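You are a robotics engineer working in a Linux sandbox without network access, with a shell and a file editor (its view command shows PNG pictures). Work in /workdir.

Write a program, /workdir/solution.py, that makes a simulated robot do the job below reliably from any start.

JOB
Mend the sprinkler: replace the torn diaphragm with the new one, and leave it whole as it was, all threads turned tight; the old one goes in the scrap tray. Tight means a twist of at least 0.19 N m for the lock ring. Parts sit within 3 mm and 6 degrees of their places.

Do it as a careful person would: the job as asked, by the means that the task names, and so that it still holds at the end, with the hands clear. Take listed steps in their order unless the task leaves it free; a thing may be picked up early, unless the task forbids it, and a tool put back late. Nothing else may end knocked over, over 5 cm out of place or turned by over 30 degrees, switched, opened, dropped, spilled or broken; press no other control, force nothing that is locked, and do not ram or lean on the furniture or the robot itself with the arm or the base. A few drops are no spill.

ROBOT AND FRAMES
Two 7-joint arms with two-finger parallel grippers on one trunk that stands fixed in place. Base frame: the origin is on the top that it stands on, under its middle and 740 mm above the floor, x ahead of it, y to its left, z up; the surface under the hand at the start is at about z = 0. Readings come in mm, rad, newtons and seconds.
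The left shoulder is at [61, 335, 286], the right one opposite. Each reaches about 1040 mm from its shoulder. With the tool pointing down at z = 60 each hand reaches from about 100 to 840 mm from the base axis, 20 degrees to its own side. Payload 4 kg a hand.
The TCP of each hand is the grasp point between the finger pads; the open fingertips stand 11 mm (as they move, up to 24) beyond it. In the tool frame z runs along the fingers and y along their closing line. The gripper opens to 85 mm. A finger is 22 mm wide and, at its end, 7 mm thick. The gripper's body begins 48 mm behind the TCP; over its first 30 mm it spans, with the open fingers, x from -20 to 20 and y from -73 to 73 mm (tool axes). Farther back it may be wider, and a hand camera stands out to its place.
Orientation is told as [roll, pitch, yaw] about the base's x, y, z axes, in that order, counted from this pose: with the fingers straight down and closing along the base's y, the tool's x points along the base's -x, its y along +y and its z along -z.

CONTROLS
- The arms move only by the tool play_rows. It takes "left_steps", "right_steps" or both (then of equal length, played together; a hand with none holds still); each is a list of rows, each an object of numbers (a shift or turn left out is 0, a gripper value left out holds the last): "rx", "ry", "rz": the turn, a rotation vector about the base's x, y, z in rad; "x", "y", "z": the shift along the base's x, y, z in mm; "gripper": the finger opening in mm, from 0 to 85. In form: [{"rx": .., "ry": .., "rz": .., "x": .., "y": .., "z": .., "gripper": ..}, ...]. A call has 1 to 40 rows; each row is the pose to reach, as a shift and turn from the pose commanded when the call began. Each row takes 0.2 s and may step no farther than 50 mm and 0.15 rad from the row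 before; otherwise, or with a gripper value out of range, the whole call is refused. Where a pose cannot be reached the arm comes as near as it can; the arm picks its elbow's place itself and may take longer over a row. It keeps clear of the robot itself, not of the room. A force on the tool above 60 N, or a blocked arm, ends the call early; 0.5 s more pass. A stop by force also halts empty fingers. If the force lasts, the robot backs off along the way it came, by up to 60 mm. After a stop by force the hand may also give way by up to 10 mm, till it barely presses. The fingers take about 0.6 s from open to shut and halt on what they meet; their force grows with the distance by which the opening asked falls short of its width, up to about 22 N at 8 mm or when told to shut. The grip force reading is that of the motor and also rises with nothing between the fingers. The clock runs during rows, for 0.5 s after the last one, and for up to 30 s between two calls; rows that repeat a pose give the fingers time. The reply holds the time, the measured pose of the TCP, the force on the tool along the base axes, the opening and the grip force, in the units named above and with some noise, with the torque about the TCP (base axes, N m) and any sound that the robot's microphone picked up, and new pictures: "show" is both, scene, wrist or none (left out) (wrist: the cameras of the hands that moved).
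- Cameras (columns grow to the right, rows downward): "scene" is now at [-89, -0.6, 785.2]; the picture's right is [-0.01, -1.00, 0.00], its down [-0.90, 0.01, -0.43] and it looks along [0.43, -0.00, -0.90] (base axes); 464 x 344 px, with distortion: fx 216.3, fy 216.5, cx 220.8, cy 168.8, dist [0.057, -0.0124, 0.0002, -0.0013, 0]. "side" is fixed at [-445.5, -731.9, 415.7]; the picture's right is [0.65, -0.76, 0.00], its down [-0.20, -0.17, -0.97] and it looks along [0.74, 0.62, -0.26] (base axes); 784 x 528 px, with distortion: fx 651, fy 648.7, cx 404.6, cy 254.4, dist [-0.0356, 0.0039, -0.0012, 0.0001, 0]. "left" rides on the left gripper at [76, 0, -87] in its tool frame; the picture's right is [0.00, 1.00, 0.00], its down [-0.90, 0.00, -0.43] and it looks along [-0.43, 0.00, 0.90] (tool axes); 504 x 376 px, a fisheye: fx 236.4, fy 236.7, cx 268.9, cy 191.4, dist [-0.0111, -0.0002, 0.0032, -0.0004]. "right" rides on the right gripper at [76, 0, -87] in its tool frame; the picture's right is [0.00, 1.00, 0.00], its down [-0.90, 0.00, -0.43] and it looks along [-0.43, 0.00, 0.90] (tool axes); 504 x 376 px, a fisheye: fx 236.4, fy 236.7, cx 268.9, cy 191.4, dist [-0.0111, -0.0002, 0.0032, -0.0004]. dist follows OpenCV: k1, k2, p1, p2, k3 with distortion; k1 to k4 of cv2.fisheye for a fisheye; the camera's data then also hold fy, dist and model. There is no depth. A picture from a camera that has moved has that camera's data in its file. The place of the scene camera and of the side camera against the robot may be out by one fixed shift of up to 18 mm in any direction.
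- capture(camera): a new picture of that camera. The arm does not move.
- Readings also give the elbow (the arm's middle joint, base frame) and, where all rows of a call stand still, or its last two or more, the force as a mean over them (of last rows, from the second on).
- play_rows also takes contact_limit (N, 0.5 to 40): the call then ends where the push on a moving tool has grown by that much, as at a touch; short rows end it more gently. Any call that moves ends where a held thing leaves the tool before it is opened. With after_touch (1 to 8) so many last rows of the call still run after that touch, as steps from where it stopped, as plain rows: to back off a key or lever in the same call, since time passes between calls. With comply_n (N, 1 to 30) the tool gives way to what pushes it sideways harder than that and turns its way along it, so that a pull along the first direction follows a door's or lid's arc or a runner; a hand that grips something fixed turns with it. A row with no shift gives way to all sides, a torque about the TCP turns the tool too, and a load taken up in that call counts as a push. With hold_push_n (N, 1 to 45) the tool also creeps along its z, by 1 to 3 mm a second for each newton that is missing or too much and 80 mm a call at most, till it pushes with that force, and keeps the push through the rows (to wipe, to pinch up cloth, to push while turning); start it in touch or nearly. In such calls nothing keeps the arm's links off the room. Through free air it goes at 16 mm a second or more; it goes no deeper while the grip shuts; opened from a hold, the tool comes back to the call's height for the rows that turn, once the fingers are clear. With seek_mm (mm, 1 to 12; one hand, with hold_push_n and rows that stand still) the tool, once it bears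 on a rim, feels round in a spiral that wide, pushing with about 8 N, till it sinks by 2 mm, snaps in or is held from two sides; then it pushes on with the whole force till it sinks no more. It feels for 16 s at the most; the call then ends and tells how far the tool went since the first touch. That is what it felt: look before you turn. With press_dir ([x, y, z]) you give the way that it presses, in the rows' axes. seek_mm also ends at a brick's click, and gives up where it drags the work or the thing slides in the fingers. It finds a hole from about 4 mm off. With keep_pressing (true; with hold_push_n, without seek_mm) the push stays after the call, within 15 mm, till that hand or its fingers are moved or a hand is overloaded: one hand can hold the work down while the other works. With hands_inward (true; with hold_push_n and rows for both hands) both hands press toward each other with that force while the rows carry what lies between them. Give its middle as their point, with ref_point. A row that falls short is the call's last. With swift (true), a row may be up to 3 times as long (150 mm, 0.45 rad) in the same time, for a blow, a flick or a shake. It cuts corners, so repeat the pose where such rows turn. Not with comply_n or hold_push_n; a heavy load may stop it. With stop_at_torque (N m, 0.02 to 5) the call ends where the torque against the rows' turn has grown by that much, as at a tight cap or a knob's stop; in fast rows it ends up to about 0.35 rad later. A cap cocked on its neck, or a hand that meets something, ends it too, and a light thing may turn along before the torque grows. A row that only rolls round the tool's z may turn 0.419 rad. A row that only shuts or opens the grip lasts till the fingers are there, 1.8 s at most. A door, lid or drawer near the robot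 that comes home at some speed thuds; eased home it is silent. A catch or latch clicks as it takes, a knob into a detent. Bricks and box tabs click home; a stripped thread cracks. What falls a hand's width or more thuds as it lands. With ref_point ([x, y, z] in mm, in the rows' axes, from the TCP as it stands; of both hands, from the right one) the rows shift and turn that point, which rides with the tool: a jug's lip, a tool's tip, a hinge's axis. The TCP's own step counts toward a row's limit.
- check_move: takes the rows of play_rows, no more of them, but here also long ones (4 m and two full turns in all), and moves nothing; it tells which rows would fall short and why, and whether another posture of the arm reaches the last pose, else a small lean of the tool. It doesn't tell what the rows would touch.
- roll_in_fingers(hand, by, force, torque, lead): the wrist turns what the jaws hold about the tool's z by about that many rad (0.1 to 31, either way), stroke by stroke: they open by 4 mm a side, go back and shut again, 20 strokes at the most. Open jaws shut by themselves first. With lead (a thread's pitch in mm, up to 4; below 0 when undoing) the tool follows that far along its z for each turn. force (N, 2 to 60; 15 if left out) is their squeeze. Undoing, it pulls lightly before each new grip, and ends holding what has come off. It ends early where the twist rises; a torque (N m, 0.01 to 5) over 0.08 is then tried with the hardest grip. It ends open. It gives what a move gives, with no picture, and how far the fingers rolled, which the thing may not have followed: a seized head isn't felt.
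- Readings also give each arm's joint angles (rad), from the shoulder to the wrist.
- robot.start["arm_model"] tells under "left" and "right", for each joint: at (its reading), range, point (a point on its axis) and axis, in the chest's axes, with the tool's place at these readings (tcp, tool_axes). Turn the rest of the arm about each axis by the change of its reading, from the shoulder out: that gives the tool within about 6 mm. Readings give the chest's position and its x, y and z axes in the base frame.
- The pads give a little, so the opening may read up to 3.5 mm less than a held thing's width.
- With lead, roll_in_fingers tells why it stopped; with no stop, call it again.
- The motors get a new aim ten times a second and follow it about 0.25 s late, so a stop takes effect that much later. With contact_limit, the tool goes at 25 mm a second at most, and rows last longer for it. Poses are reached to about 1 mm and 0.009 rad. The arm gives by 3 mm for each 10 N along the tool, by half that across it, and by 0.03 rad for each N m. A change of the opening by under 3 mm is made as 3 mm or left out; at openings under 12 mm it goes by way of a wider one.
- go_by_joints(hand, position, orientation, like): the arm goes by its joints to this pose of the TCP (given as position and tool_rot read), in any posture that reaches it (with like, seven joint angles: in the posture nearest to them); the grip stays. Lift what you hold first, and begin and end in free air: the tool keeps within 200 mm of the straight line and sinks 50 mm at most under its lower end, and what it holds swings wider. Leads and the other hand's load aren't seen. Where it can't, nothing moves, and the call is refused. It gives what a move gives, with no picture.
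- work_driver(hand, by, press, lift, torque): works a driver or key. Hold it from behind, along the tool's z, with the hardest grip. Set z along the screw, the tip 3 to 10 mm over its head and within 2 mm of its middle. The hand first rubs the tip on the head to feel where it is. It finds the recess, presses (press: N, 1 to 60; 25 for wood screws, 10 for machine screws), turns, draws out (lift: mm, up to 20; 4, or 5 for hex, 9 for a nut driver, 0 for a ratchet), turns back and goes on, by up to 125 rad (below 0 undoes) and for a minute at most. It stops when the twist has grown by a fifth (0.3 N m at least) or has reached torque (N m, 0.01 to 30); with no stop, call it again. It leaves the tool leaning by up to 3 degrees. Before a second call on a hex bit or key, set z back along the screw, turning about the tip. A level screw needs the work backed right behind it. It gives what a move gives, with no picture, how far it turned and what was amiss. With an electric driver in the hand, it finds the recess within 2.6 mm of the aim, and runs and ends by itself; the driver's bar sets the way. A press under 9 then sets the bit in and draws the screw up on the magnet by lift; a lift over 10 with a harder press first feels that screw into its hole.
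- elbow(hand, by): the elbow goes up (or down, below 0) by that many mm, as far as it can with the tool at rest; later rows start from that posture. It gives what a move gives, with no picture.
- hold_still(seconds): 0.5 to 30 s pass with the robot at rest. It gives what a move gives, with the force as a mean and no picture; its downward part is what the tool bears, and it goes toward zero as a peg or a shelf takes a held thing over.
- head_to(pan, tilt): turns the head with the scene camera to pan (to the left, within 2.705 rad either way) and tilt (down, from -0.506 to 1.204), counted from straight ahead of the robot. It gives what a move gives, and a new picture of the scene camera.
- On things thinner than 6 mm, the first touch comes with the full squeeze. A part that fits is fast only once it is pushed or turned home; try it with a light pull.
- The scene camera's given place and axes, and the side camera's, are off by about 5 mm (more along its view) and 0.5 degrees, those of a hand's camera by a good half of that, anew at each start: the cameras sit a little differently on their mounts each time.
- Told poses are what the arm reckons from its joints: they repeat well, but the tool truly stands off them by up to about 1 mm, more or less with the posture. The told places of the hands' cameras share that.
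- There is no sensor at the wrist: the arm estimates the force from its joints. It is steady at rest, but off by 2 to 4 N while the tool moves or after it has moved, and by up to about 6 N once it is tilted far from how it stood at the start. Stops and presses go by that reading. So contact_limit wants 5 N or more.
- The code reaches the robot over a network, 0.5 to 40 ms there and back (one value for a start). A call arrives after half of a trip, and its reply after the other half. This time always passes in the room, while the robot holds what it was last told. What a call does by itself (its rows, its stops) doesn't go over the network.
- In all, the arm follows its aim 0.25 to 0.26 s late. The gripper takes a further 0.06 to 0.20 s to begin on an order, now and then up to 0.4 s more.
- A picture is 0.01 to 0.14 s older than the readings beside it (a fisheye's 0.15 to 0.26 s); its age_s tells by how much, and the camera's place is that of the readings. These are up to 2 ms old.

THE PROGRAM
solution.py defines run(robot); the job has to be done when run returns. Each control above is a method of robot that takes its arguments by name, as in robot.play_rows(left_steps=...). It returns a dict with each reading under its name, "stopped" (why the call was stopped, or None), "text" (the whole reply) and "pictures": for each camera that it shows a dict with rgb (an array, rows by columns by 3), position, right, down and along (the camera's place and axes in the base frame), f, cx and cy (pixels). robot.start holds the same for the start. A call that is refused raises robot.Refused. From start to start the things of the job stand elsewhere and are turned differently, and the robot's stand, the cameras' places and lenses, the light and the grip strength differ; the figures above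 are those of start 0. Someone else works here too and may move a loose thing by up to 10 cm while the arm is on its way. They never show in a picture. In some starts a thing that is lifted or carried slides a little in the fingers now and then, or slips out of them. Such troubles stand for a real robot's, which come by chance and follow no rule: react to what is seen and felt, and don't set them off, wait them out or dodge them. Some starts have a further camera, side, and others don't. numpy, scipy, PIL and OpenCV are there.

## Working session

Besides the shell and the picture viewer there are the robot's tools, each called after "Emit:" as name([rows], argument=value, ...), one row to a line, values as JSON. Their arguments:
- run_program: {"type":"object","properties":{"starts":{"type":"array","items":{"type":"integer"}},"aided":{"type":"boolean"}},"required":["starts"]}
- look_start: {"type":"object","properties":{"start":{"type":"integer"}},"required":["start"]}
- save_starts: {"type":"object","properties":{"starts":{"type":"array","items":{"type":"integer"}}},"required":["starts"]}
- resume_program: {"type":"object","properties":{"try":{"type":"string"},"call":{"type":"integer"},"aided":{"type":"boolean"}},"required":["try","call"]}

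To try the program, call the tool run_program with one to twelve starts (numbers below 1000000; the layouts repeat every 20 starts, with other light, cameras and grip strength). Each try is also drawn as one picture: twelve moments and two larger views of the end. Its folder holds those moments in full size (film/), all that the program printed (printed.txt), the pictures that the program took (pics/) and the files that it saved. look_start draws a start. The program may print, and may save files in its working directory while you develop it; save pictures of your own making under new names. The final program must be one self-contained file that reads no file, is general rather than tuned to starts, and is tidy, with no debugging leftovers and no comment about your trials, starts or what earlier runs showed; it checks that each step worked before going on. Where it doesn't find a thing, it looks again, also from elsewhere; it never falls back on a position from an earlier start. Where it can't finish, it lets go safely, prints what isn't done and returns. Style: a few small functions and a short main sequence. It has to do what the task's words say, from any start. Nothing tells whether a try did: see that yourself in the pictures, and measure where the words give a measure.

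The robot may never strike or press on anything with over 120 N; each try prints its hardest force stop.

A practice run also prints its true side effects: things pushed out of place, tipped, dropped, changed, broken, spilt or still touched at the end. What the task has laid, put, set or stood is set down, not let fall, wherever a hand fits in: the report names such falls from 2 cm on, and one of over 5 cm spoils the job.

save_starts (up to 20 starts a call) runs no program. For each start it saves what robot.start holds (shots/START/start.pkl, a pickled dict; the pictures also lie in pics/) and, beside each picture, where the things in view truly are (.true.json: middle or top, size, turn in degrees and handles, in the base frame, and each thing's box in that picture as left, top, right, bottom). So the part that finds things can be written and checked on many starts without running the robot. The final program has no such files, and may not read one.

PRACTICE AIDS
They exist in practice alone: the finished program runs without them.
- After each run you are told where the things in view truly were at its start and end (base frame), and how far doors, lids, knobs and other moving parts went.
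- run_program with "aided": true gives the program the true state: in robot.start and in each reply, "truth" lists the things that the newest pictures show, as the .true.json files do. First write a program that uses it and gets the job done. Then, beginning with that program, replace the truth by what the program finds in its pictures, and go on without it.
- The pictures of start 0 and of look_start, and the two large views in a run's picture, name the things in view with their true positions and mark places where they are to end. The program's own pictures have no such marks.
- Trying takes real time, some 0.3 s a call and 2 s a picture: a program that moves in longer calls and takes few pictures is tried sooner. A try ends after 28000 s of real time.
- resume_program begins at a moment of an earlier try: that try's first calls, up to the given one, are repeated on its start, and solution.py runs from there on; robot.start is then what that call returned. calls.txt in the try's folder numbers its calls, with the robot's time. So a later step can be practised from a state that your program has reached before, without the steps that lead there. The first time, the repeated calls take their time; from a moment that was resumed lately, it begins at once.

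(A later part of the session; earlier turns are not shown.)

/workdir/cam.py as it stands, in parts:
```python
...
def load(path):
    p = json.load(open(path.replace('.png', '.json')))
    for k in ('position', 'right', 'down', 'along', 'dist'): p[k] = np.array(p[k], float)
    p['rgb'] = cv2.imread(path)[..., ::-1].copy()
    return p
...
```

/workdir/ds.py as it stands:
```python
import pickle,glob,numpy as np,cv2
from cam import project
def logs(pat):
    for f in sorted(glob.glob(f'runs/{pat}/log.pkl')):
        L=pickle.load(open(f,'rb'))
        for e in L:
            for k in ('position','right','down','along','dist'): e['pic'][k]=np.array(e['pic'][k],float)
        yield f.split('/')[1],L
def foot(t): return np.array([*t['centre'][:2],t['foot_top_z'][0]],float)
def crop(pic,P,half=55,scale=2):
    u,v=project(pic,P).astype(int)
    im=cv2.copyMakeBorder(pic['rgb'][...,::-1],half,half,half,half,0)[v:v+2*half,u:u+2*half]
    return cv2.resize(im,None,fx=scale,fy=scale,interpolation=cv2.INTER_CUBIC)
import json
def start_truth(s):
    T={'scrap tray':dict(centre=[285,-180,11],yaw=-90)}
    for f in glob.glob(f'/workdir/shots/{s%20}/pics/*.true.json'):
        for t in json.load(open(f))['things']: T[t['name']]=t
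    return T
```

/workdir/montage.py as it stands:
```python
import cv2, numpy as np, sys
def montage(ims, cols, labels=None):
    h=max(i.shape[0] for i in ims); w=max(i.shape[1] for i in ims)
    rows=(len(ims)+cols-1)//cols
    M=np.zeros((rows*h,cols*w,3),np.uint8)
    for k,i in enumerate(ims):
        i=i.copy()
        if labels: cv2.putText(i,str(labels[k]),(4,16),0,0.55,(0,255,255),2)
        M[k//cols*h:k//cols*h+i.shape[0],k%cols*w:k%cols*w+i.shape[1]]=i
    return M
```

```bash
cd /workdir && cat src/dev.py build.sh rep.sh tr.py dl.py t10.py t18.py
```

```text
# ================================================================ development logging
import pickle, time, traceback, json
np.set_printoptions(precision=2, suppress=True, linewidth=200)
VERBOSE = False
CHAOS = 0.0
_rng = np.random.default_rng(int(time.time()))
_LOG, _TXT, _T = [], [], dict(truth={}, depth=0, time=0, bench=None)
_NAMES = {'lock ring': 'lock ring', 'bonnet': 'valve bonnet', 'spring': 'valve spring', 'torn diaphragm': 'torn diaphragm', 'new diaphragm': 'diaphragm', 'scrap tray': 'scrap tray'}
def _say(*a):
    _TXT.append('%6.1f ' % _T['time'] + '  ' * _T['depth'] + ' '.join(str(x) for x in a))
def _show(x):
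    if isinstance(x, Thing): return x.name
    if isinstance(x, Arm): return x.side
    if isinstance(x, Bench): return ''
    if isinstance(x, Rest): return 'fallen' if len(x.headings) > 1 else 'up'
    if isinstance(x, dict): return 'pic'
    if isinstance(x, (float, np.floating)): return '%.2f' % x
    if isinstance(x, (list, tuple, set)):
        if len(x) and isinstance(list(x)[0], tuple): return 'solids'
        return '(' + ','.join(_show(y) for y in x) + ')'
    return str(x)
def _wrap(f, name, quiet=False):
    def g(*a, **k):
        if not quiet: _say(name, *[_show(x) for x in a])
        _T['depth'] += 1
        try:
            r = f(*a, **k)
        except Exception as e:
            _T['depth'] -= 1; _say('!!', name, type(e).__name__, str(e)[:150]); raise
        _T['depth'] -= 1
        if r is not None: _say('=', name, _show(r))
        return r
    return g
for _n in 'survey centre sight hunt take lower let_go lay_aside tray_floor bring unscrew twist_home screw_down lock leave'.split():
    if _n in globals(): globals()[_n] = _wrap(globals()[_n], _n)
search = _wrap(search, 'search', True)
_match, _ranked = match, ranked
def match(*a, **k):
    r = _match(*a, **k)
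    if len(a) == 4 and a[3] in (35, 10): _say('= fit %.2f' % r[0], r[1])
    return r
_pm = Part.match
def _m(self, pic, at, span):
    r = _pm(self, pic, at, span)
    if span == 15: _say('= fit %.2f' % r[0], r[1], 'rest %d heading %d' % (self.rests.index(r[3]), np.degrees(r[2])) if r[3] is not self.rests[0] else '')
    return r
Part.match = _m
def ranked(m):
    r = _ranked(m)
    if traceback.extract_stack()[-2].name in ('spy', 'tray_floor'): _say('= best', *[_show(x) for x in r[:2]])
    return r
for _n in 'swing door'.split(): setattr(Bench, _n, _wrap(getattr(Bench, _n), _n, True))
_route = Bench.route
def _r(self, arm, goal):
    r = _route(self, arm, goal)
    if len(r) > 1: _say('VIA', arm.pose, r[0], r[1])
    return r
Bench.route = _r
_init = Bench.__init__
def _i(self, robot): _init(self, robot); _T['bench'] = self
Bench.__init__ = _i
def _foot(t): return np.array([*t['centre'][:2], t['foot_top_z'][0]], float)
class _Spy:
    def __init__(s, robot): s._r = robot; s.start = robot.start; s.Refused = robot.Refused
    def __getattr__(s, name):
        def call(**k):
            b = _T['bench']; arm = b.busy if b else None
            before = arm.read('joint angles') if arm else None
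            drop = False
            if name == 'play_rows' and b.held and len(k) == 1 and arm.pose[2] > 110 and 'gripper' not in k[arm.side + '_steps'][0] and _T.get('drops', 0) < 8 and b.held.upright() and _rng.random() < CHAOS:
                rows = k[arm.side + '_steps']; rows = rows[:_rng.integers(0, len(rows))] or [dict(x=0., y=0., z=0.)]
                a = _rng.uniform(0, 6.28); v = _rng.uniform(8, 22); w = min(85, b.held.rest.width + 25)
                if arm.pose[2] + rows[-1]['z'] > 130:
                    rows = rows + [dict(rows[-1], x=rows[-1]['x'] + v * n * np.cos(a), y=rows[-1]['y'] + v * n * np.sin(a), gripper=w) for n in (1, 2)]
                    k = {arm.side + '_steps': rows}; drop = True; _T['drops'] = _T.get('drops', 0) + 1
            try:
                r = getattr(s._r, name)(**k)
                if drop: r = dict(r, stopped='chaos: the held thing left the tool'); _say('DROP', b.held.name)
            except s.Refused as e:
                _say('REFUSED', name, str(e)[:150]); raise
            _T['time'] = r.get('time', _T['time']); _T['calls'] = _T.get('calls', 0) + 1
            ex = [l for l in r['text'].split('\n') if l.strip() and not l.startswith(('left_', 'right_', 'chest', 'head', 'time', 'stops so far', 'stopped in')) and 'joints allow' not in l and 'changed by as much' not in l]
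            if ex and name != 'capture': _say('NOTE', name, [e[:150] for e in ex])
            if name == 'go_by_joints' and arm and k['hand'] == arm.side and k['position'][2] < 300:
                d = np.abs(np.array(r[arm.side + '_joint angles']) - before).max()
                if d > 0.4: _say('POSTURE', '%.2f' % d, before, np.array(r[arm.side + '_joint angles']), arm.side)
            if name == 'play_rows' and arm:
                rows = k.get(arm.side + '_steps', [{}]); g = lambda n: np.array(r[arm.side + '_' + n])
                opts = {o: v for o, v in k.items() if not o.endswith('_steps')}
                if VERBOSE and arm.pose[2] < 100 or opts or r['stopped'] or (0 < abs(rows[-1].get('rz', 0)) < 0.03 and arm.pose[2] < 100) or ('gripper' in rows[0] and 66 < arm.pose[2] < 84):
                    _say('. #%d' % _T['calls'], list(opts.values()) or rows[0].get('gripper', ''), np.array([rows[-1].get(c, 0) for c in ('x', 'y', 'z', 'rz')]) if VERBOSE else '', 'STOP ' + r['stopped'].split(': ')[-1][:22] if r['stopped'] else '', g('position'), 'yaw %.3f' % g('tool_rot')[2], 'w', g('width'), 'F', g('contact_force'), 'Tz', g('torque')[2])
            if name == 'capture':
                cam = k['camera']; T = {t['name']: t for t in r.get('truth', [])}
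                stack = [f.name for f in traceback.extract_stack() if f.name not in ('g', 'call', 'picture')]
                held = {p.name: None if p.at is None else p.at.copy() for p in b.parts}; held['things'] = [(t.at.copy(), t.yaw) if t.at is not None else None for t in (b.valve, b.tray, b.leaflet)]
                pic = dict(r['pictures'][cam]); pic['rgb'] = cv2.imencode('.png', pic['rgb'])[1]
                _LOG.append(dict(tag='/'.join(stack[-2:]), pic=pic, truth=T, side=cam, time=_T['time'], pose=arm.pose.copy() if arm else None, squint=arm.squint.copy() if arm else None, drift=arm.drift.copy() if arm else None, parts=held, call=_T['calls'], depth=list(_TXT[-3:])))
                _say('PIC', len(_LOG) - 1, '#%d' % _T['calls'], cam, *['%s%s%s' % (n.split()[-1][:3] if 'torn' not in n else 'torn', _foot(t).astype(int).tolist(), '/%d' % t['tilt'] if t['tilt'] > 2 else '') for n, t in T.items() if n in _NAMES.values()])
            return r
        return call
_run = run
def run(robot):
    t0 = time.process_time()
    try:
        _run(_Spy(robot))
    except Exception:
        _say(traceback.format_exc()); print(traceback.format_exc()[-700:])
    finally:
        b = _T['bench']
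        _say('END cpu %.0f' % (time.process_time() - t0), 'valve', b.valve.at, 'squint', [a.squint for a in b.arms], b.arms[0].side)
        pickle.dump(_LOG, open('log2.pkl', 'wb')); open('trace.txt', 'w').write('\n'.join(_TXT) + '\n')
#!/bin/bash
cd /workdir; cat src/final.py src/dev.py $2 > solution.py; sed -i "s/^CHAOS = .*/CHAOS = ${1:-0.0}/" solution.py; python3 -m py_compile solution.py
#!/bin/bash
# one line of events for each run
for d in /workdir/runs/$1*/; do python3 - "$d" <<'P'
import sys,re
d=sys.argv[1]
try: T=open(d+'trace.txt').read().split('\n')
except: print(d,'no trace'); sys.exit()
out=[]; seat=[]; fits=[]; part=''; goal=''
for l in T:
    w=l.split()
    if len(w)<2: continue
    if w[1]=='lower': part=w[3][:3]; goal=float(re.findall(r'([-\d.]+)\s*\]',l)[0])
    if w[1]=='=' and w[2]=='lower':
        if goal>40: seat.append('%s%+.1f'%(part,float(w[3])))
        elif abs(float(w[3]))>2: out.append('%s-down%+.1f'%(part,float(w[3])))
    if w[1]=='=' and w[2]=='fit': fits.append(float(w[3]))
    if w[1]=='!!' and w[2] in('take','lower','let_go','tray_floor','unscrew','screw_down','centre','survey','hunt'): out.append('%s:%s@%s'%(w[2],w[3],w[0]))
    if w[1]=='hunt': out.append('HUNT-'+w[2])
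    if w[1] in('NOTE','REFUSED'): out.append(' '.join(w[:12])[:110])
    if w[1]=='=' and w[2] in('screw_down',) and w[3]!='True': out.append('SCREW-FAIL')
    if w[1]=='END': end=' '.join(w[0:1]+w[5:8]+w[-1:])
    if 'Traceback' in l: out.append('CRASH')
print(d.split('/')[-2],end,'minfit %.2f'%min(fits,default=0),'|',*seat,'|',*out)
P
done
# compact story of a run from the first drop on
import sys,re
T=open(f'/workdir/runs/{sys.argv[1]}/trace.txt').read().split('\n')
t0=float(sys.argv[2]) if len(sys.argv)>2 else 0; t1=float(sys.argv[3]) if len(sys.argv)>3 else 1e9
key={'lock':'rin','bonnet':'bon','spring':'spr','torn':'torn','new':'dia'}; part='rin'; hunting=0; last=''
for l in T:
    w=l.split()
    if len(w)<2: continue
    try: t=float(w[0])
    except: print(l); continue
    if w[1]=='bring': part=key[w[2]]
    if not t0<=t<=t1: continue
    s=' '.join(w[1:]).replace('[ ','[').replace(' ]',']')
    if w[1]=='PIC':
        m=re.search(part+r'\[[^]]*\](/\d+)?',s); last='P%s %s %s'%(w[2],w[3],m.group(0) if m else '-'); continue
    if w[1]=='hunt': hunting=1; views=[]; continue
    if hunting and s.startswith('= best'): views.append(s.split('(')[1].split(',')[0]); best=s; continue
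    if hunting and (w[1] in('take','bring','leave','!!','screw_down') ):
        print(' ',w[0],'hunt',len(views),'views',max(views,default=''),'last',views[-1:],best.split('(')[1][:50] if views else '',last); hunting=0
    if s.startswith('= fit'): print(' ',w[0],s,last)
    elif w[1] in('bring','DROP','NOTE','REFUSED','lock','screw_down','unscrew') or s.startswith(('= take','= screw')) or (w[1]=='!!' and w[2] in('take','lower','bring')): print(w[0],s[:130])
    elif w[1]=='lower': lo=' '.join(w[2:3]+w[4:])[-34:]
    elif s.startswith('= lower'): print(' ',w[0],'lower',lo,'->',w[3])
import pickle,glob,numpy as np,cv2
from ds import foot,crop,start_truth
def logs(pat):
    for f in sorted(glob.glob(f'/workdir/runs/{pat}/log2.pkl')):
        L=pickle.load(open(f,'rb'))
        for e in L:
            e['pic']['rgb']=cv2.imdecode(e['pic']['rgb'],1)
            for k in ('position','right','down','along','dist'): e['pic'][k]=np.array(e['pic'][k],float)
            if e['squint'] is not None and e['side']!='scene':
                y=e['pose'][3]; e['pic']['position']=e['pic']['position']-np.array([[np.cos(y),-np.sin(y),0],[np.sin(y),np.cos(y),0],[0,0,1]])@e['squint']-e.get('drift',0)
        yield f.split('/')[3],L
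# offline planning check with a stub robot
import pickle,sys,time,numpy as np
from ds import start_truth, logs
exec(open('src/final.py').read())
np.set_printoptions(precision=1,suppress=True,linewidth=200)
over_pics={int(n.split('start')[1]):L[0]['pic'] for n,L in logs('01[78]*')}
class Stub:
    class Refused(Exception): pass
def fake_follow(self,pose):
    self.pose=np.array(pose,float); self.reply=dict(self.reply); self.reply[self.side+'_position']=pose[:3]; return False
def mv(self,pose,step=45,**o):
    if 'contact_limit' in o and o['contact_limit']==6: pose=backed(pose,6)
    return fake_follow(self,pose)
Arm.move=mv; Arm.go_by_joints=lambda s,p: fake_follow(s,p)
def gr(s,o): s.reply=dict(s.reply); s.reply[s.side+'_width']=o
Arm.grip=gr; Arm.clasp=lambda s,p: gr(s,p.rest.width)
sight=lambda arm,part,pose: part.at
tray_floor=lambda b,arm,part: b.tray.at+[0,0,4]
_route=Bench.route
def rt(s,arm,g):
    r=_route(s,arm,g)
    if len(r)>1: out.append('via%s'%r[0][[0,1,3]])
    return r
Bench.route=rt
_lower=lower
def lower(b,arm,part,at,lean=0.):
    if at[2]<2: out.append('%s:%s%s%s'%(arm.side[0],part.name[:3],at[:2].astype(int).tolist(),' lean%.2f'%lean if lean else ''))
    return _lower(b,arm,part,at,lean)
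import os
def tipmap(b):
    arm=b.arms[0]; keep=b.new.at; b.new.at=None
    for lean in (0.95,-0.75):
        out.append('\n   %.2f:'%lean+' '.join('%d'%(b.stances(arm,b.new,at,lean)[1]>8).sum() for at in islice(b.spots(b.new,[arm]),12)))
    b.new.at=keep
for st in map(int,sys.argv[1:] or range(20)):
    r=Stub(); r.start=pickle.load(open(f'shots/{st}/start.pkl','rb')); T=start_truth(st); b=Bench(r); out=[]; t0=time.time()
    for th,n in ((b.valve,'lock ring'),(b.tray,'scrap tray'),(b.leaflet,'leaflet'),(b.new,'diaphragm')):
        th.at=np.r_[T[n]['centre'][:2],0.]; th.yaw=np.radians(T[n]['yaw']) if th is not b.new else 0
    b.overview=over_pics.get(st) or dict(over_pics[0],rgb=np.zeros((344,464,3),np.uint8))
    try:
        clear_view(b)
        b.arms.sort(key=lambda arm: [not arm.reaches(thing.at) for thing in b.placed() if thing is not b.leaflet])
        arm,seat=b.arms[0],b.seat(b.ring); b.yaw=arm.yaws(seat).mean(); b.yaw=b.stance([arm],b.ring,seat,[0.])[1][3]
        out.append('%s %s'%(arm.side,np.array(b.swing(arm,b.ring,seat,b.yaw))-b.yaw))
        for p in b.parts[:-1]: p.at=b.seat(p)
        for a in ((b.ring,),(b.bonnet,),(b.spring,),(b.torn,b.tray),(b.new,b.valve),(b.spring,b.valve),(b.bonnet,b.valve),(b.ring,b.valve)):
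            bring(b,*a)
            if a[0] is b.torn and os.environ.get('TIP'): tipmap(b); break
        b.withdraw()
    except Unfinished as e: out.append('FAIL %s'%e)
    print(st,*out,'%.0fs'%(time.time()-t0))
# classification of rests on labelled pictures
from dl import *
import sys,collections
exec(open('src/final.py').read())
np.set_printoptions(precision=2,suppress=True,linewidth=220)
class Stub: start=pickle.load(open('shots/0/start.pkl','rb'))
b=Bench(Stub); N={'lock ring':b.ring,'valve bonnet':b.bonnet,'valve spring':b.spring,'torn diaphragm':b.torn,'diaphragm':b.new}
R=collections.defaultdict(list); only=sys.argv[1:]
for n,L in logs('02[2-9]_*'):
    for e in L:
      for name,part in N.items():
        t=e['truth'].get(name)
        if only and not any(o in name for o in only): continue
        if e['pose'] is None or not t or t['centre'][2]>35 or e['side']=='scene': continue
        close=e['pose'][2]<120
        if apart(t['centre'],e['pose'] if close else (e['pose'][:3]+e['pic']['position'])/2)>(15 if close else 110) or abs(e['pose'][4])>0.4: continue
        k=0 if t['tilt']<10 or (part is b.spring and t['tilt']>170) else 2 if t['tilt']>170 else 1
        if len(R[name,k,close])>24: continue
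        lab=e.get('label'); h=lab[2] if lab and lab[0]==part.name and k==1 else None
        at=np.r_[t['centre'][:2],4. if k==0 and t['foot_top_z'][0]==4 else 0.]
        F=[ranked(r.match(e['pic'],at,12,y) for y in r.headings)[0] for r in part.rests]
        R[name,k,close].append((F[k][0],F[k][0]-max(f[0] for i,f in enumerate(F) if i!=k),apart(F[k][1],at),abs(np.degrees(np.angle(np.exp(1j*(F[k][2]-h))))) if h is not None else 0))
q=lambda x: np.percentile(x,[0,20,50,100])
for key in sorted(R):
    v=np.array(R[key])
    if len(v): print(*key,len(v),'score',q(v[:,0]),'margin',q(v[:,1])[:3],'pos',q(v[:,2])[2:],'head',np.sort(v[:,3])[-5:].round() if v[:,3].any() else '')
```

```bash
cd /workdir && ls runs | tail -22; ls runs/024_start30; cat t13.py; cat src/exp2.py; nproc
```

```text
019_start2
019_start9
020_start1
020_start4
021_start0
021_start12
021_start16
021_start18
021_start4
021_start7
022_start20
022_start30
022_start34
022_start35
022_start38
022_start39
023_start30
024_start23
024_start30
025_start23
025_start41
025_start47
calls.txt
film
film.png
log2.pkl
pics
printed.txt
solution.py
trace.txt
import ds,dl,collections,sys
src=open('src/final.py').read().replace("np.ones((7, 7))","np.ones((M[0],)*2)").replace(".max()) + 7",".max()) + M[0]//2+4").replace("0.1 * strength","M[1] * strength")
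M=[7,.1]
exec(src)
from montage import montage
N={'lock ring':RING,'valve bonnet':BONNET,'valve spring':SPRING,'diaphragm':NEW,'torn diaphragm':TORN}
P=[]
for n,L in dl.logs('02[0-9]*'):
    P+=[(n,e) for e in L if e['tag'].endswith('hunt')][:3]
for n,L in ds.logs('01[78]*'):
    P+=[(n,e) for e in L if e['tag']=='hover' and e['part']=='valve spring' and not e['pose'][4]]
for n,L in dl.logs('019*'):
    P+=[(n,e) for e in L if e['tag'].endswith('hunt')][:8]
print(len(P))
for M[:] in ((7,.1),(15,.1)):
  for k,sol in N.items():
    tr=[];fa=[];ims=[]
    for n,e in P:
        view=e['pose'][:3]*[1,1,0]; feet={q:ds.foot(t) for q,t in e['truth'].items() if q in N}
        c=[match(e['pic'],sol,view+d,25)[:2] for d in block((-100,100),(-100,100),(0,0),step=50)]
        if k in feet and feet[k][2]<2 and np.abs(feet[k]-view).max()<120: tr.append(max([s for s,p in c if apart(p,feet[k])<14],default=0))
        s,p=max(((s,p) for s,p in c if all(apart(p,f)>25 for f in feet.values())),key=lambda a:a[0]); fa.append(s); ims.append((s,ds.crop(e['pic'],p+[0,0,8],30,2)))
    print(M,k,'true',np.round(sorted(tr)[:7],2),len(tr),'false',np.round(sorted(fa)[-6:],2))
    if k=='valve spring' and M[0]==7: cv2.imwrite('v/a.png',montage([i for s,i in sorted(ims,key=lambda a:-a[0])[:20]],10))

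def truth(robot, arm, part, label=None):
    robot.hold_still(seconds=0.5)
    T = {t['name']: t for t in robot.capture(camera=arm.side)['truth']}
    _LOG[-1]['label'] = label
    return T.get(_NAMES[part.name])
def turn(b, arm, part, sense):
    """sense +1: toward upright, -1: away"""
    global sight
    keep, sight = sight, lambda *a: None
    part.heading += np.pi * (sense < 0)
    rest = part.rest
    if part.upright():
        part.rest = Rest(rest.solids, rest.width, rest.hold, (0, 1))
    if rest is part.rests[0] or (part is b.ring and rest is part.rests[2]):
        part.heading = b.stance([arm], part, part.at, [-LEAN, -0.2, 0.0])[1][3] + np.pi
    _, lean = take(b, part, [arm]); rel = part.heading - arm.pose[3]
    lay_aside(b, arm, part, [arm], lean)
    part.heading = arm.pose[3] + rel + np.pi * (sense < 0)
    arm.go(raised(arm.pose, 90)); sight = keep
    t = truth(b.robot, arm, part)
    part.at = np.r_[t['centre'][:2], 0.]
    part.rest = part.rests[0 if t['tilt'] < 20 or (part is b.spring and t['tilt'] > 170) else 1 if t['tilt'] < 140 else 2]
    _say('NOW', part.name, sense, 'lean %.2f' % lean, t['centre'], t['tilt'], 'heading %d' % (np.degrees(part.heading) % 360))
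def shots(b, arm, part):
    at = part.at; label = (part.name, part.rests.index(part.rest), part.heading)
    P, room = b.stances(arm, part, at + [0, 0, 40]); P = [p for p, r in zip(P, room) if r > 12]
    for p in [P[int(k)] for k in np.linspace(0, len(P) - 1, 3)] if P else []:
        with suppress(Blocked):
            b.travel(arm, p); truth(b.robot, arm, part, label)
            arm.go(raised(p, part.height / 2 + LOOK)); truth(b.robot, arm, part, label)
def _run(robot):
    b = Bench(robot); find_things(b); unscrew(b)
    for p in b.parts[:3]: bring(b, p)
    arm = b.arms[0]
    for part, senses in ((b.spring, (-1, 1, -1, 1)), (b.bonnet, (-1, 1, -1, -1, 1, 1)), (b.ring, (-1, -1, 1, 1))):
        for sense in senses:
            if sense > 0 and part.upright(): continue
            try:
                turn(b, arm, part, sense)
                if sense < 0 and not part.upright(): shots(b, arm, part)
            except (Lost, Blocked) as e:
                _say('FAILED', part.name, repr(e)); arm.grip(85); b.held = None; arm.go(raised(arm.pose)); t = truth(robot, arm, part); part.at = np.r_[t['centre'][:2], 0.]; break
    b.withdraw()
2
```

View /workdir/start0/pics/000_scene.png

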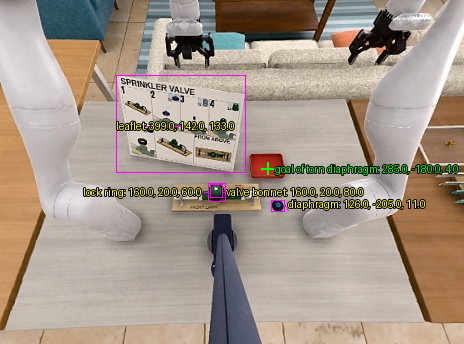

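```bash
cd /workdir && grep -n "NOTE\|FAILED\|NOW\|REFUSED\|POSTURE" runs/025_start*/trace.txt | cut -c1-220 | head -70; for s in 23 41 47; do tail -12 runs/025_start$s/printed.txt | cut -c1-250; done
```

```text
runs/025_start23/trace.txt:93: 272.9 NOW spring -1 lean 0.95 [328.0, 157.0, 7.0] 90 heading 173
runs/025_start23/trace.txt:96: 287.0 POSTURE 0.53 [ 0.63  0.88 -0.92  1.29  0.69  1.29 -0.18] [ 0.86  0.74 -0.39  1.3   0.28  1.16  0.1 ] right
runs/025_start23/trace.txt:99: 298.8 POSTURE 0.51 [ 0.62  0.89 -0.94  1.29  0.7   1.3   2.21] [ 0.84  0.75 -0.43  1.29  0.31  1.17  2.48] right
runs/025_start23/trace.txt:107: 324.3     POSTURE 0.83 [ 1.64  0.66  0.41  1.5   0.12  0.98 -1.49] [ 1.15  0.69 -0.42  1.48  0.68  1.14 -1.93] right
runs/025_start23/trace.txt:113: 334.0 NOW spring 1 lean 0.95 [326.0, 160.0, 8.0] 0 heading 353
runs/025_start23/trace.txt:124: 361.2 NOW spring -1 lean 0.95 [326.0, 160.0, 7.0] 90 heading 173
runs/025_start23/trace.txt:127: 377.1 POSTURE 0.53 [ 0.64  0.89 -0.92  1.27  0.69  1.31 -0.17] [ 0.87  0.74 -0.39  1.29  0.28  1.17  0.1 ] right
runs/025_start23/trace.txt:130: 388.2 POSTURE 0.51 [ 0.63  0.9  -0.93  1.27  0.71  1.31  2.22] [ 0.85  0.75 -0.43  1.29  0.31  1.17  2.48] right
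runs/025_start23/trace.txt:138: 417.1     POSTURE 0.83 [ 1.64  0.66  0.41  1.5   0.12  0.97 -1.5 ] [ 1.15  0.68 -0.41  1.48  0.68  1.13 -1.93] right
runs/025_start23/trace.txt:144: 427.1 NOW spring 1 lean 0.95 [327.0, 159.0, 8.0] 0 heading 353
runs/025_start23/trace.txt:150: 453.4     POSTURE 0.81 [-0.06  1.11 -1.2   1.09  0.66  1.61  1.93] [ 0.2   0.86 -0.38  1.11  0.04  1.46  2.35] right
runs/025_start23/trace.txt:156: 463.1 NOW bonnet -1 lean 0.95 [457.0, -55.0, 19.0] 99 heading 342
runs/025_start23/trace.txt:157: 475.7 POSTURE 1.26 [ 1.13  0.66  0.86  1.63 -0.54  1.11 -1.62] [ 0.35  0.59 -0.4   1.58  0.25  1.02 -2.31] right
runs/025_start23/trace.txt:160: 487.1 POSTURE 0.69 [ 0.01  0.81 -1.08  1.57  0.75  1.22 -0.02] [ 0.35  0.58 -0.39  1.59  0.25  1.02  0.39] right
runs/025_start23/trace.txt:166: 507.8   POSTURE 0.62 [ 0.51  0.82  0.25  1.15 -0.38  1.5  -0.52] [ 0.22  0.85 -0.37  1.13  0.03  1.45 -0.8 ] right
runs/025_start23/trace.txt:171: 526.1     POSTURE 0.70 [-0.02  1.11 -1.1   0.99  0.61  1.62  2.  ] [ 0.19  0.92 -0.4   1.01  0.06  1.51  2.33] right
runs/025_start23/trace.txt:172: 528.6     NOTE play_rows ['the right upper arm leant on something, up to 43 N', 'hardest press of base, trunk or arm so far: 42 N']
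runs/025_start41/trace.txt:75: 228.3       POSTURE 0.46 [ 1.34  0.32  0.07  1.99 -0.03  0.83 -0.56] [ 0.98  0.35 -0.4   1.98  0.18  0.84 -0.78] left
runs/025_start41/trace.txt:89: 256.7     POSTURE 0.74 [ 1.16  0.72  0.34  1.37  0.07  1.28 -2.18] [ 0.75  0.75 -0.39  1.35  0.52  1.38 -2.53] left
runs/025_start41/trace.txt:95: 266.5 NOW spring -1 lean 0.95 [422.0, 46.0, 7.0] 90 heading 252
runs/025_start41/trace.txt:96: 279.3 POSTURE 1.20 [-0.05  1.11 -1.58  1.66  1.11  1.54  1.77] [ 0.41  0.54 -0.38  1.67  0.23  0.98  2.5 ] left
runs/025_start41/trace.txt:99: 289.9 POSTURE 0.60 [ 0.8   0.5   0.21  1.69 -0.13  0.96  0.42] [ 0.4   0.54 -0.39  1.67  0.24  0.98  0.09] left
runs/025_start41/trace.txt:102: 300.6 POSTURE 0.63 [ 0.82  0.5   0.24  1.69 -0.14  0.97 -1.97] [ 0.4   0.54 -0.39  1.67  0.24  0.98 -2.31] left
runs/025_start41/trace.txt:106: 313.4   POSTURE 0.64 [ 0.45  0.93 -1.04  1.38  0.92  1.61  0.33] [ 0.72  0.73 -0.4   1.38  0.52  1.37  0.62] left
runs/025_start41/trace.txt:113: 332.0     POSTURE 0.81 [ 1.2   0.72  0.41  1.38  0.03  1.27 -2.14] [ 0.75  0.74 -0.39  1.35  0.52  1.38 -2.53] left
runs/025_start41/trace.txt:119: 341.7 NOW spring 1 lean 0.95 [422.0, 47.0, 8.0] 0 heading 72
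runs/025_start41/trace.txt:132: 369.2 NOW spring -1 lean 0.95 [421.0, 44.0, 7.0] 90 heading 252
runs/025_start41/trace.txt:133: 381.9 POSTURE 1.14 [-0.04  1.11 -1.57  1.65  1.11  1.54  1.78] [ 0.38  0.55 -0.43  1.66  0.26  0.99  2.46] left
runs/025_start41/trace.txt:136: 392.5 POSTURE 0.55 [ 0.78  0.5   0.16  1.68 -0.1   0.96  0.4 ] [ 0.41  0.54 -0.39  1.66  0.24  0.99  0.09] left
runs/025_start41/trace.txt:139: 403.1 POSTURE 0.64 [ 0.83  0.5   0.24  1.69 -0.14  0.97 -1.97] [ 0.41  0.54 -0.39  1.67  0.24  0.98 -2.31] left
runs/025_start41/trace.txt:143: 415.7   POSTURE 0.63 [ 0.45  0.93 -1.03  1.37  0.92  1.62  0.33] [ 0.73  0.73 -0.4   1.38  0.52  1.37  0.62] left
runs/025_start41/trace.txt:150: 434.1     POSTURE 0.81 [ 1.2   0.73  0.42  1.38  0.03  1.28 -2.14] [ 0.76  0.74 -0.39  1.35  0.52  1.38 -2.53] left
runs/025_start41/trace.txt:156: 444.0 NOW spring 1 lean 0.95 [422.0, 47.0, 8.0] 0 heading 72
runs/025_start41/trace.txt:158: 452.5   POSTURE 0.71 [-0.1   0.83 -1.1   1.66  0.78  1.52 -0.04] [ 0.27  0.58 -0.39  1.67  0.4   1.27  0.34] left
runs/025_start41/trace.txt:163: 466.3     POSTURE 0.62 [-0.99  0.5  -1.03  2.09  0.11  0.75  1.41] [-0.56  0.32 -0.41  2.11 -0.31  0.79  1.86] left
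runs/025_start41/trace.txt:169: 476.6 NOW bonnet -1 lean 0.95 [391.0, 234.0, 19.0] 99 heading 96
runs/025_start41/trace.txt:172: 491.8 POSTURE 0.45 [ 0.33  0.28  0.06  2.05 -0.02  0.81  0.33] [-0.03  0.31 -0.39  2.03  0.15  0.83  0.14] left
runs/025_start41/trace.txt:175: 502.3 POSTURE 0.58 [ 0.41  0.28  0.15  2.05 -0.06  0.81 -2.04] [-0.07  0.32 -0.43  2.04  0.17  0.83 -2.28] left
runs/025_start41/trace.txt:179: 509.9   POSTURE 0.49 [-0.88  0.41 -0.86  2.12 -0.07  0.73 -1.55] [-0.51  0.3  -0.37  2.13 -0.35  0.78 -1.26] left
runs/025_start41/trace.txt:184: 528.9     POSTURE 0.80 [-1.09  0.6  -1.21  2.09  0.3   0.78  1.21] [-0.57  0.32 -0.41  2.11 -0.32  0.79  1.87] left
runs/025_start41/trace.txt:190: 538.5 NOW bonnet 1 lean 0.95 [400.0, 247.0, 19.0] 0 heading 277
runs/025_start41/trace.txt:192: 544.0   POSTURE 0.55 [0.69 0.48 0.15 1.8  0.23 1.1  0.76] [ 0.31  0.52 -0.39  1.78  0.46  1.19  0.52] left
runs/025_start41/trace.txt:197: 557.5     POSTURE 0.46 [-0.9   0.43 -0.87  2.1  -0.04  0.74  1.57] [-0.56  0.32 -0.41  2.11 -0.31  0.78  1.85] left
runs/025_start41/trace.txt:203: 567.2 NOW bonnet -1 lean 0.95 [404.0, 237.0, 19.0] 99 heading 96
runs/025_start41/trace.txt:206: 582.7 POSTURE 0.46 [ 0.32  0.3   0.08  2.02 -0.03  0.82  0.34] [-0.04  0.33 -0.39  2.    0.17  0.83  0.13] left
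runs/025_start41/trace.txt:209: 593.0 POSTURE 0.55 [ 0.4   0.3   0.17  2.02 -0.07  0.83 -2.02] [-0.03  0.33 -0.38  2.    0.16  0.84 -2.27] left
runs/025_start41/trace.txt:213: 605.7   POSTURE 0.68 [-0.04  0.77 -1.07  1.74  0.81  1.45  0.15] [ 0.34  0.53 -0.4   1.76  0.47  1.2   0.51] left
runs/025_start41/trace.txt:218: 619.0     POSTURE 0.41 [-0.88  0.41 -0.82  2.1  -0.07  0.75  1.61] [-0.58  0.32 -0.41  2.11 -0.31  0.79  1.87] left
runs/025_start41/trace.txt:224: 629.0 NOW bonnet -1 lean 0.95 [398.0, 245.0, 19.0] 180 heading 96
runs/025_start41/trace.txt:227: 644.0 POSTURE 0.45 [ 0.29  0.29  0.06  2.04 -0.02  0.82  0.33] [-0.06  0.32 -0.39  2.02  0.16  0.83  0.13] left
runs/025_start41/trace.txt:230: 654.3 POSTURE 0.56 [ 0.37  0.28  0.16  2.04 -0.06  0.81 -2.03] [-0.07  0.32 -0.4   2.03  0.17  0.83 -2.27] left
runs/025_start41/trace.txt:234: 662.1   POSTURE 0.45 [-0.87  0.4  -0.81  2.11 -0.1   0.74 -1.54] [-0.54  0.3  -0.36  2.13 -0.35  0.78 -1.26] left
runs/025_start41/trace.txt:239: 680.9     POSTURE 0.81 [-1.09  0.61 -1.22  2.09  0.31  0.78  1.2 ] [-0.57  0.32 -0.4   2.11 -0.32  0.79  1.88] left
runs/025_start41/trace.txt:245: 690.6 NOW bonnet 1 lean 0.95 [405.0, 246.0, 19.0] 99 heading 275
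runs/025_start41/trace.txt:247: 695.9   POSTURE 0.53 [0.68 0.49 0.14 1.77 0.23 1.12 0.76] [ 0.32  0.53 -0.39  1.76  0.46  1.2   0.51] left
runs/025_start41/trace.txt:252: 708.9     POSTURE 0.47 [-0.92  0.43 -0.88  2.1  -0.04  0.74  1.58] [-0.57  0.32 -0.41  2.11 -0.31  0.79  1.87] left
runs/025_start41/trace.txt:258: 718.3 NOW bonnet 1 lean 0.95 [400.0, 249.0, 19.0] 0 heading 274
runs/025_start41/trace.txt:260: 724.9   POSTURE 0.72 [ 0.9   0.71  0.32  1.39 -0.03  1.38  0.54] [ 0.5   0.73 -0.4   1.38  0.37  1.43  0.18] left
runs/025_start41/trace.txt:265: 739.8     POSTURE 0.67 [-0.6   0.72 -1.09  1.83  0.33  0.98  1.45] [-0.22  0.48 -0.42  1.85 -0.18  0.94  1.96] left
runs/025_start41/trace.txt:271: 747.7 NOW lock ring -1 lean 0.95 [427.0, 198.0, 10.0] 180 heading 64
runs/025_start41/trace.txt:276: 769.7 POSTURE 0.61 [ 0.54  0.37  0.26  1.92 -0.13  0.87 -1.97] [ 0.08  0.4  -0.34  1.9   0.17  0.88 -2.27] left
runs/025_start41/trace.txt:280: 782.3   POSTURE 0.60 [ 0.08  0.83 -1.    1.57  0.8   1.51  0.14] [ 0.38  0.63 -0.41  1.58  0.46  1.3   0.45] left
runs/025_start41/trace.txt:285: 795.9     POSTURE 0.49 [-0.52  0.62 -0.9   1.84  0.16  0.94  1.62] [-0.22  0.48 -0.42  1.85 -0.18  0.95  1.96] left
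runs/025_start41/trace.txt:291: 803.8 NOW lock ring -1 lean 0.95 [399.0, 134.0, 10.0] 180 heading 65
runs/025_start41/trace.txt:294: 819.0 POSTURE 0.53 [ 0.63  0.37  0.15  1.9  -0.07  0.87  0.37] [ 0.24  0.41 -0.39  1.89  0.2   0.89  0.11] left
runs/025_start41/trace.txt:297: 829.4 POSTURE 0.59 [ 0.67  0.37  0.2   1.92 -0.1   0.87 -1.99] [ 0.23  0.41 -0.39  1.89  0.19  0.88 -2.29] left
runs/025_start41/trace.txt:301: 842.7   POSTURE 0.72 [ 0.24  0.82 -1.12  1.69  0.9   1.5   0.28] [ 0.61  0.56 -0.4   1.71  0.52  1.2   0.63] left
runs/025_start41/trace.txt:306: 855.8     POSTURE 0.41 [-0.48  0.59 -0.83  1.84  0.1   0.94  1.68] [-0.22  0.49 -0.42  1.85 -0.18  0.95  1.96] left
runs/025_start41/trace.txt:312: 864.0 NOW lock ring 1 lean 0.95 [387.0, 132.0, 10.0] 180 heading 245
runs/025_start41/trace.txt:314: 869.8   POSTURE 0.66 [0.96 0.61 0.26 1.56 0.08 1.25 0.68] [ 0.56  0.65 -0.39  1.55  0.42  1.33  0.36] left
  File "solution.py", line 709, in lay_aside
    if lower(bench, arm, part, at, lean) < (8 if part.upright() else 25):
       ~~~~~^^^^^^^^^^^^^^^^^^^^^^^^^^^^
  File "solution.py", line 894, in g
    r = f(*a, **k)
  File "solution.py", line 694, in lower
    arm.go(backed(pose, 35))
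    ~~~~~~^^^^^^^^^^^^^^^^^^
  File "solution.py", line 364, in go
    raise Unfinished(f'the {self.side} arm did not get through')
<run_path>.Unfinished: the right arm did not get through

Traceback (most recent call last):
  File "solution.py", line 972, in run
    _run(_Spy(robot))
    ~~~~^^^^^^^^^^^^^
  File "solution.py", line 1018, in _run
    turn(b, arm, part, sense)
    ~~~~^^^^^^^^^^^^^^^^^^^^^
  File "solution.py", line 1000, in turn
    part.at = np.r_[t['centre'][:2], 0.]
                    ~^^^^^^^^^^
TypeError: 'NoneType' object is not subscriptable
```

```bash
cd /workdir && sed -n 160,176p runs/025_start23/trace.txt | cut -c1-220; tail -4 runs/025_start23/calls.txt | cut -c1-400; python3 - <<'P'
from ds import start_truth
T=start_truth(3)
for n in('leaflet','lock ring','scrap tray'): print(n,T[n]['centre'],T[n]['yaw'])
import pickle
s=pickle.load(open('shots/3/start.pkl','rb'))
import numpy as np
print(np.array(s['arm_model']['right']['point']).round(), s['chest position'])
P
```

```text
 487.1 POSTURE 0.69 [ 0.01  0.81 -1.08  1.57  0.75  1.22 -0.02] [ 0.35  0.58 -0.39  1.59  0.25  1.02  0.39] right
 488.1 PIC 29 #293 right dia[230, 127, 0] spr[327, 159, 0] bon[457, -55, -14]/99 rin[420, 180, 0] torn[420, 40, 58] tra[220, -85, 0]
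 490.1 PIC 30 #296 right dia[230, 127, 0] spr[327, 159, 0] bon[457, -55, -14]/99 rin[420, 180, 0] torn[420, 40, 58] tra[220, -85, 0]
 496.7 PIC 31 #301 right dia[230, 127, 0] spr[327, 159, 0] bon[457, -55, -14]/99 rin[420, 180, 0] torn[420, 40, 58] tra[220, -85, 0]
 498.7 PIC 32 #304 right dia[230, 127, 0] spr[327, 159, 0] bon[457, -55, -14]/99 rin[420, 180, 0] torn[420, 40, 58] tra[220, -85, 0]
 498.7 take  bonnet (right)
 507.8   POSTURE 0.62 [ 0.51  0.82  0.25  1.15 -0.38  1.5  -0.52] [ 0.22  0.85 -0.37  1.13  0.03  1.45 -0.8 ] right
 512.2   . #311 [10]   [462.7 -56.5  27.2] yaw 2.850 w 60.1 F [-1.  -0.3  1.2] Tz -0.02
 516.2 = take (right,0.95)
 516.2 lay_aside  right bonnet (right) 0.95
 516.2   lower  right bonnet [480. -60.   0.] 0.95
 526.1     POSTURE 0.70 [-0.02  1.11 -1.1   0.99  0.61  1.62  2.  ] [ 0.19  0.92 -0.4   1.01  0.06  1.51  2.33] right
 528.6     NOTE play_rows ['the right upper arm leant on something, up to 43 N', 'hardest press of base, trunk or arm so far: 42 N']
 528.6   !! lower Unfinished the right arm did not get through
 528.6 !! lay_aside Unfinished the right arm did not get through
 528.6 Traceback (most recent call last):
  File "solution.py", line 972, in run
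317 523.6 s play_rows
318 526.1 s go_by_joints
319 527.0 s play_rows
320 528.6 s play_rows
leaflet [538.0, -237.0, 133.0] 172.0
lock ring [420.0, 40.0, 60.0] 180.0
scrap tray [220.0, -85.0, 11.0] 180.0
[[  60. -330. -128.]
 [  60. -335.    0.]
 [ 133. -343.  197.]
 [ 203. -340.  396.]
 [ 358. -203.  371.]
 [ 439. -136.  357.]
 [ 439. -136.  190.]] [0.0, 0.0, 285.7]
```

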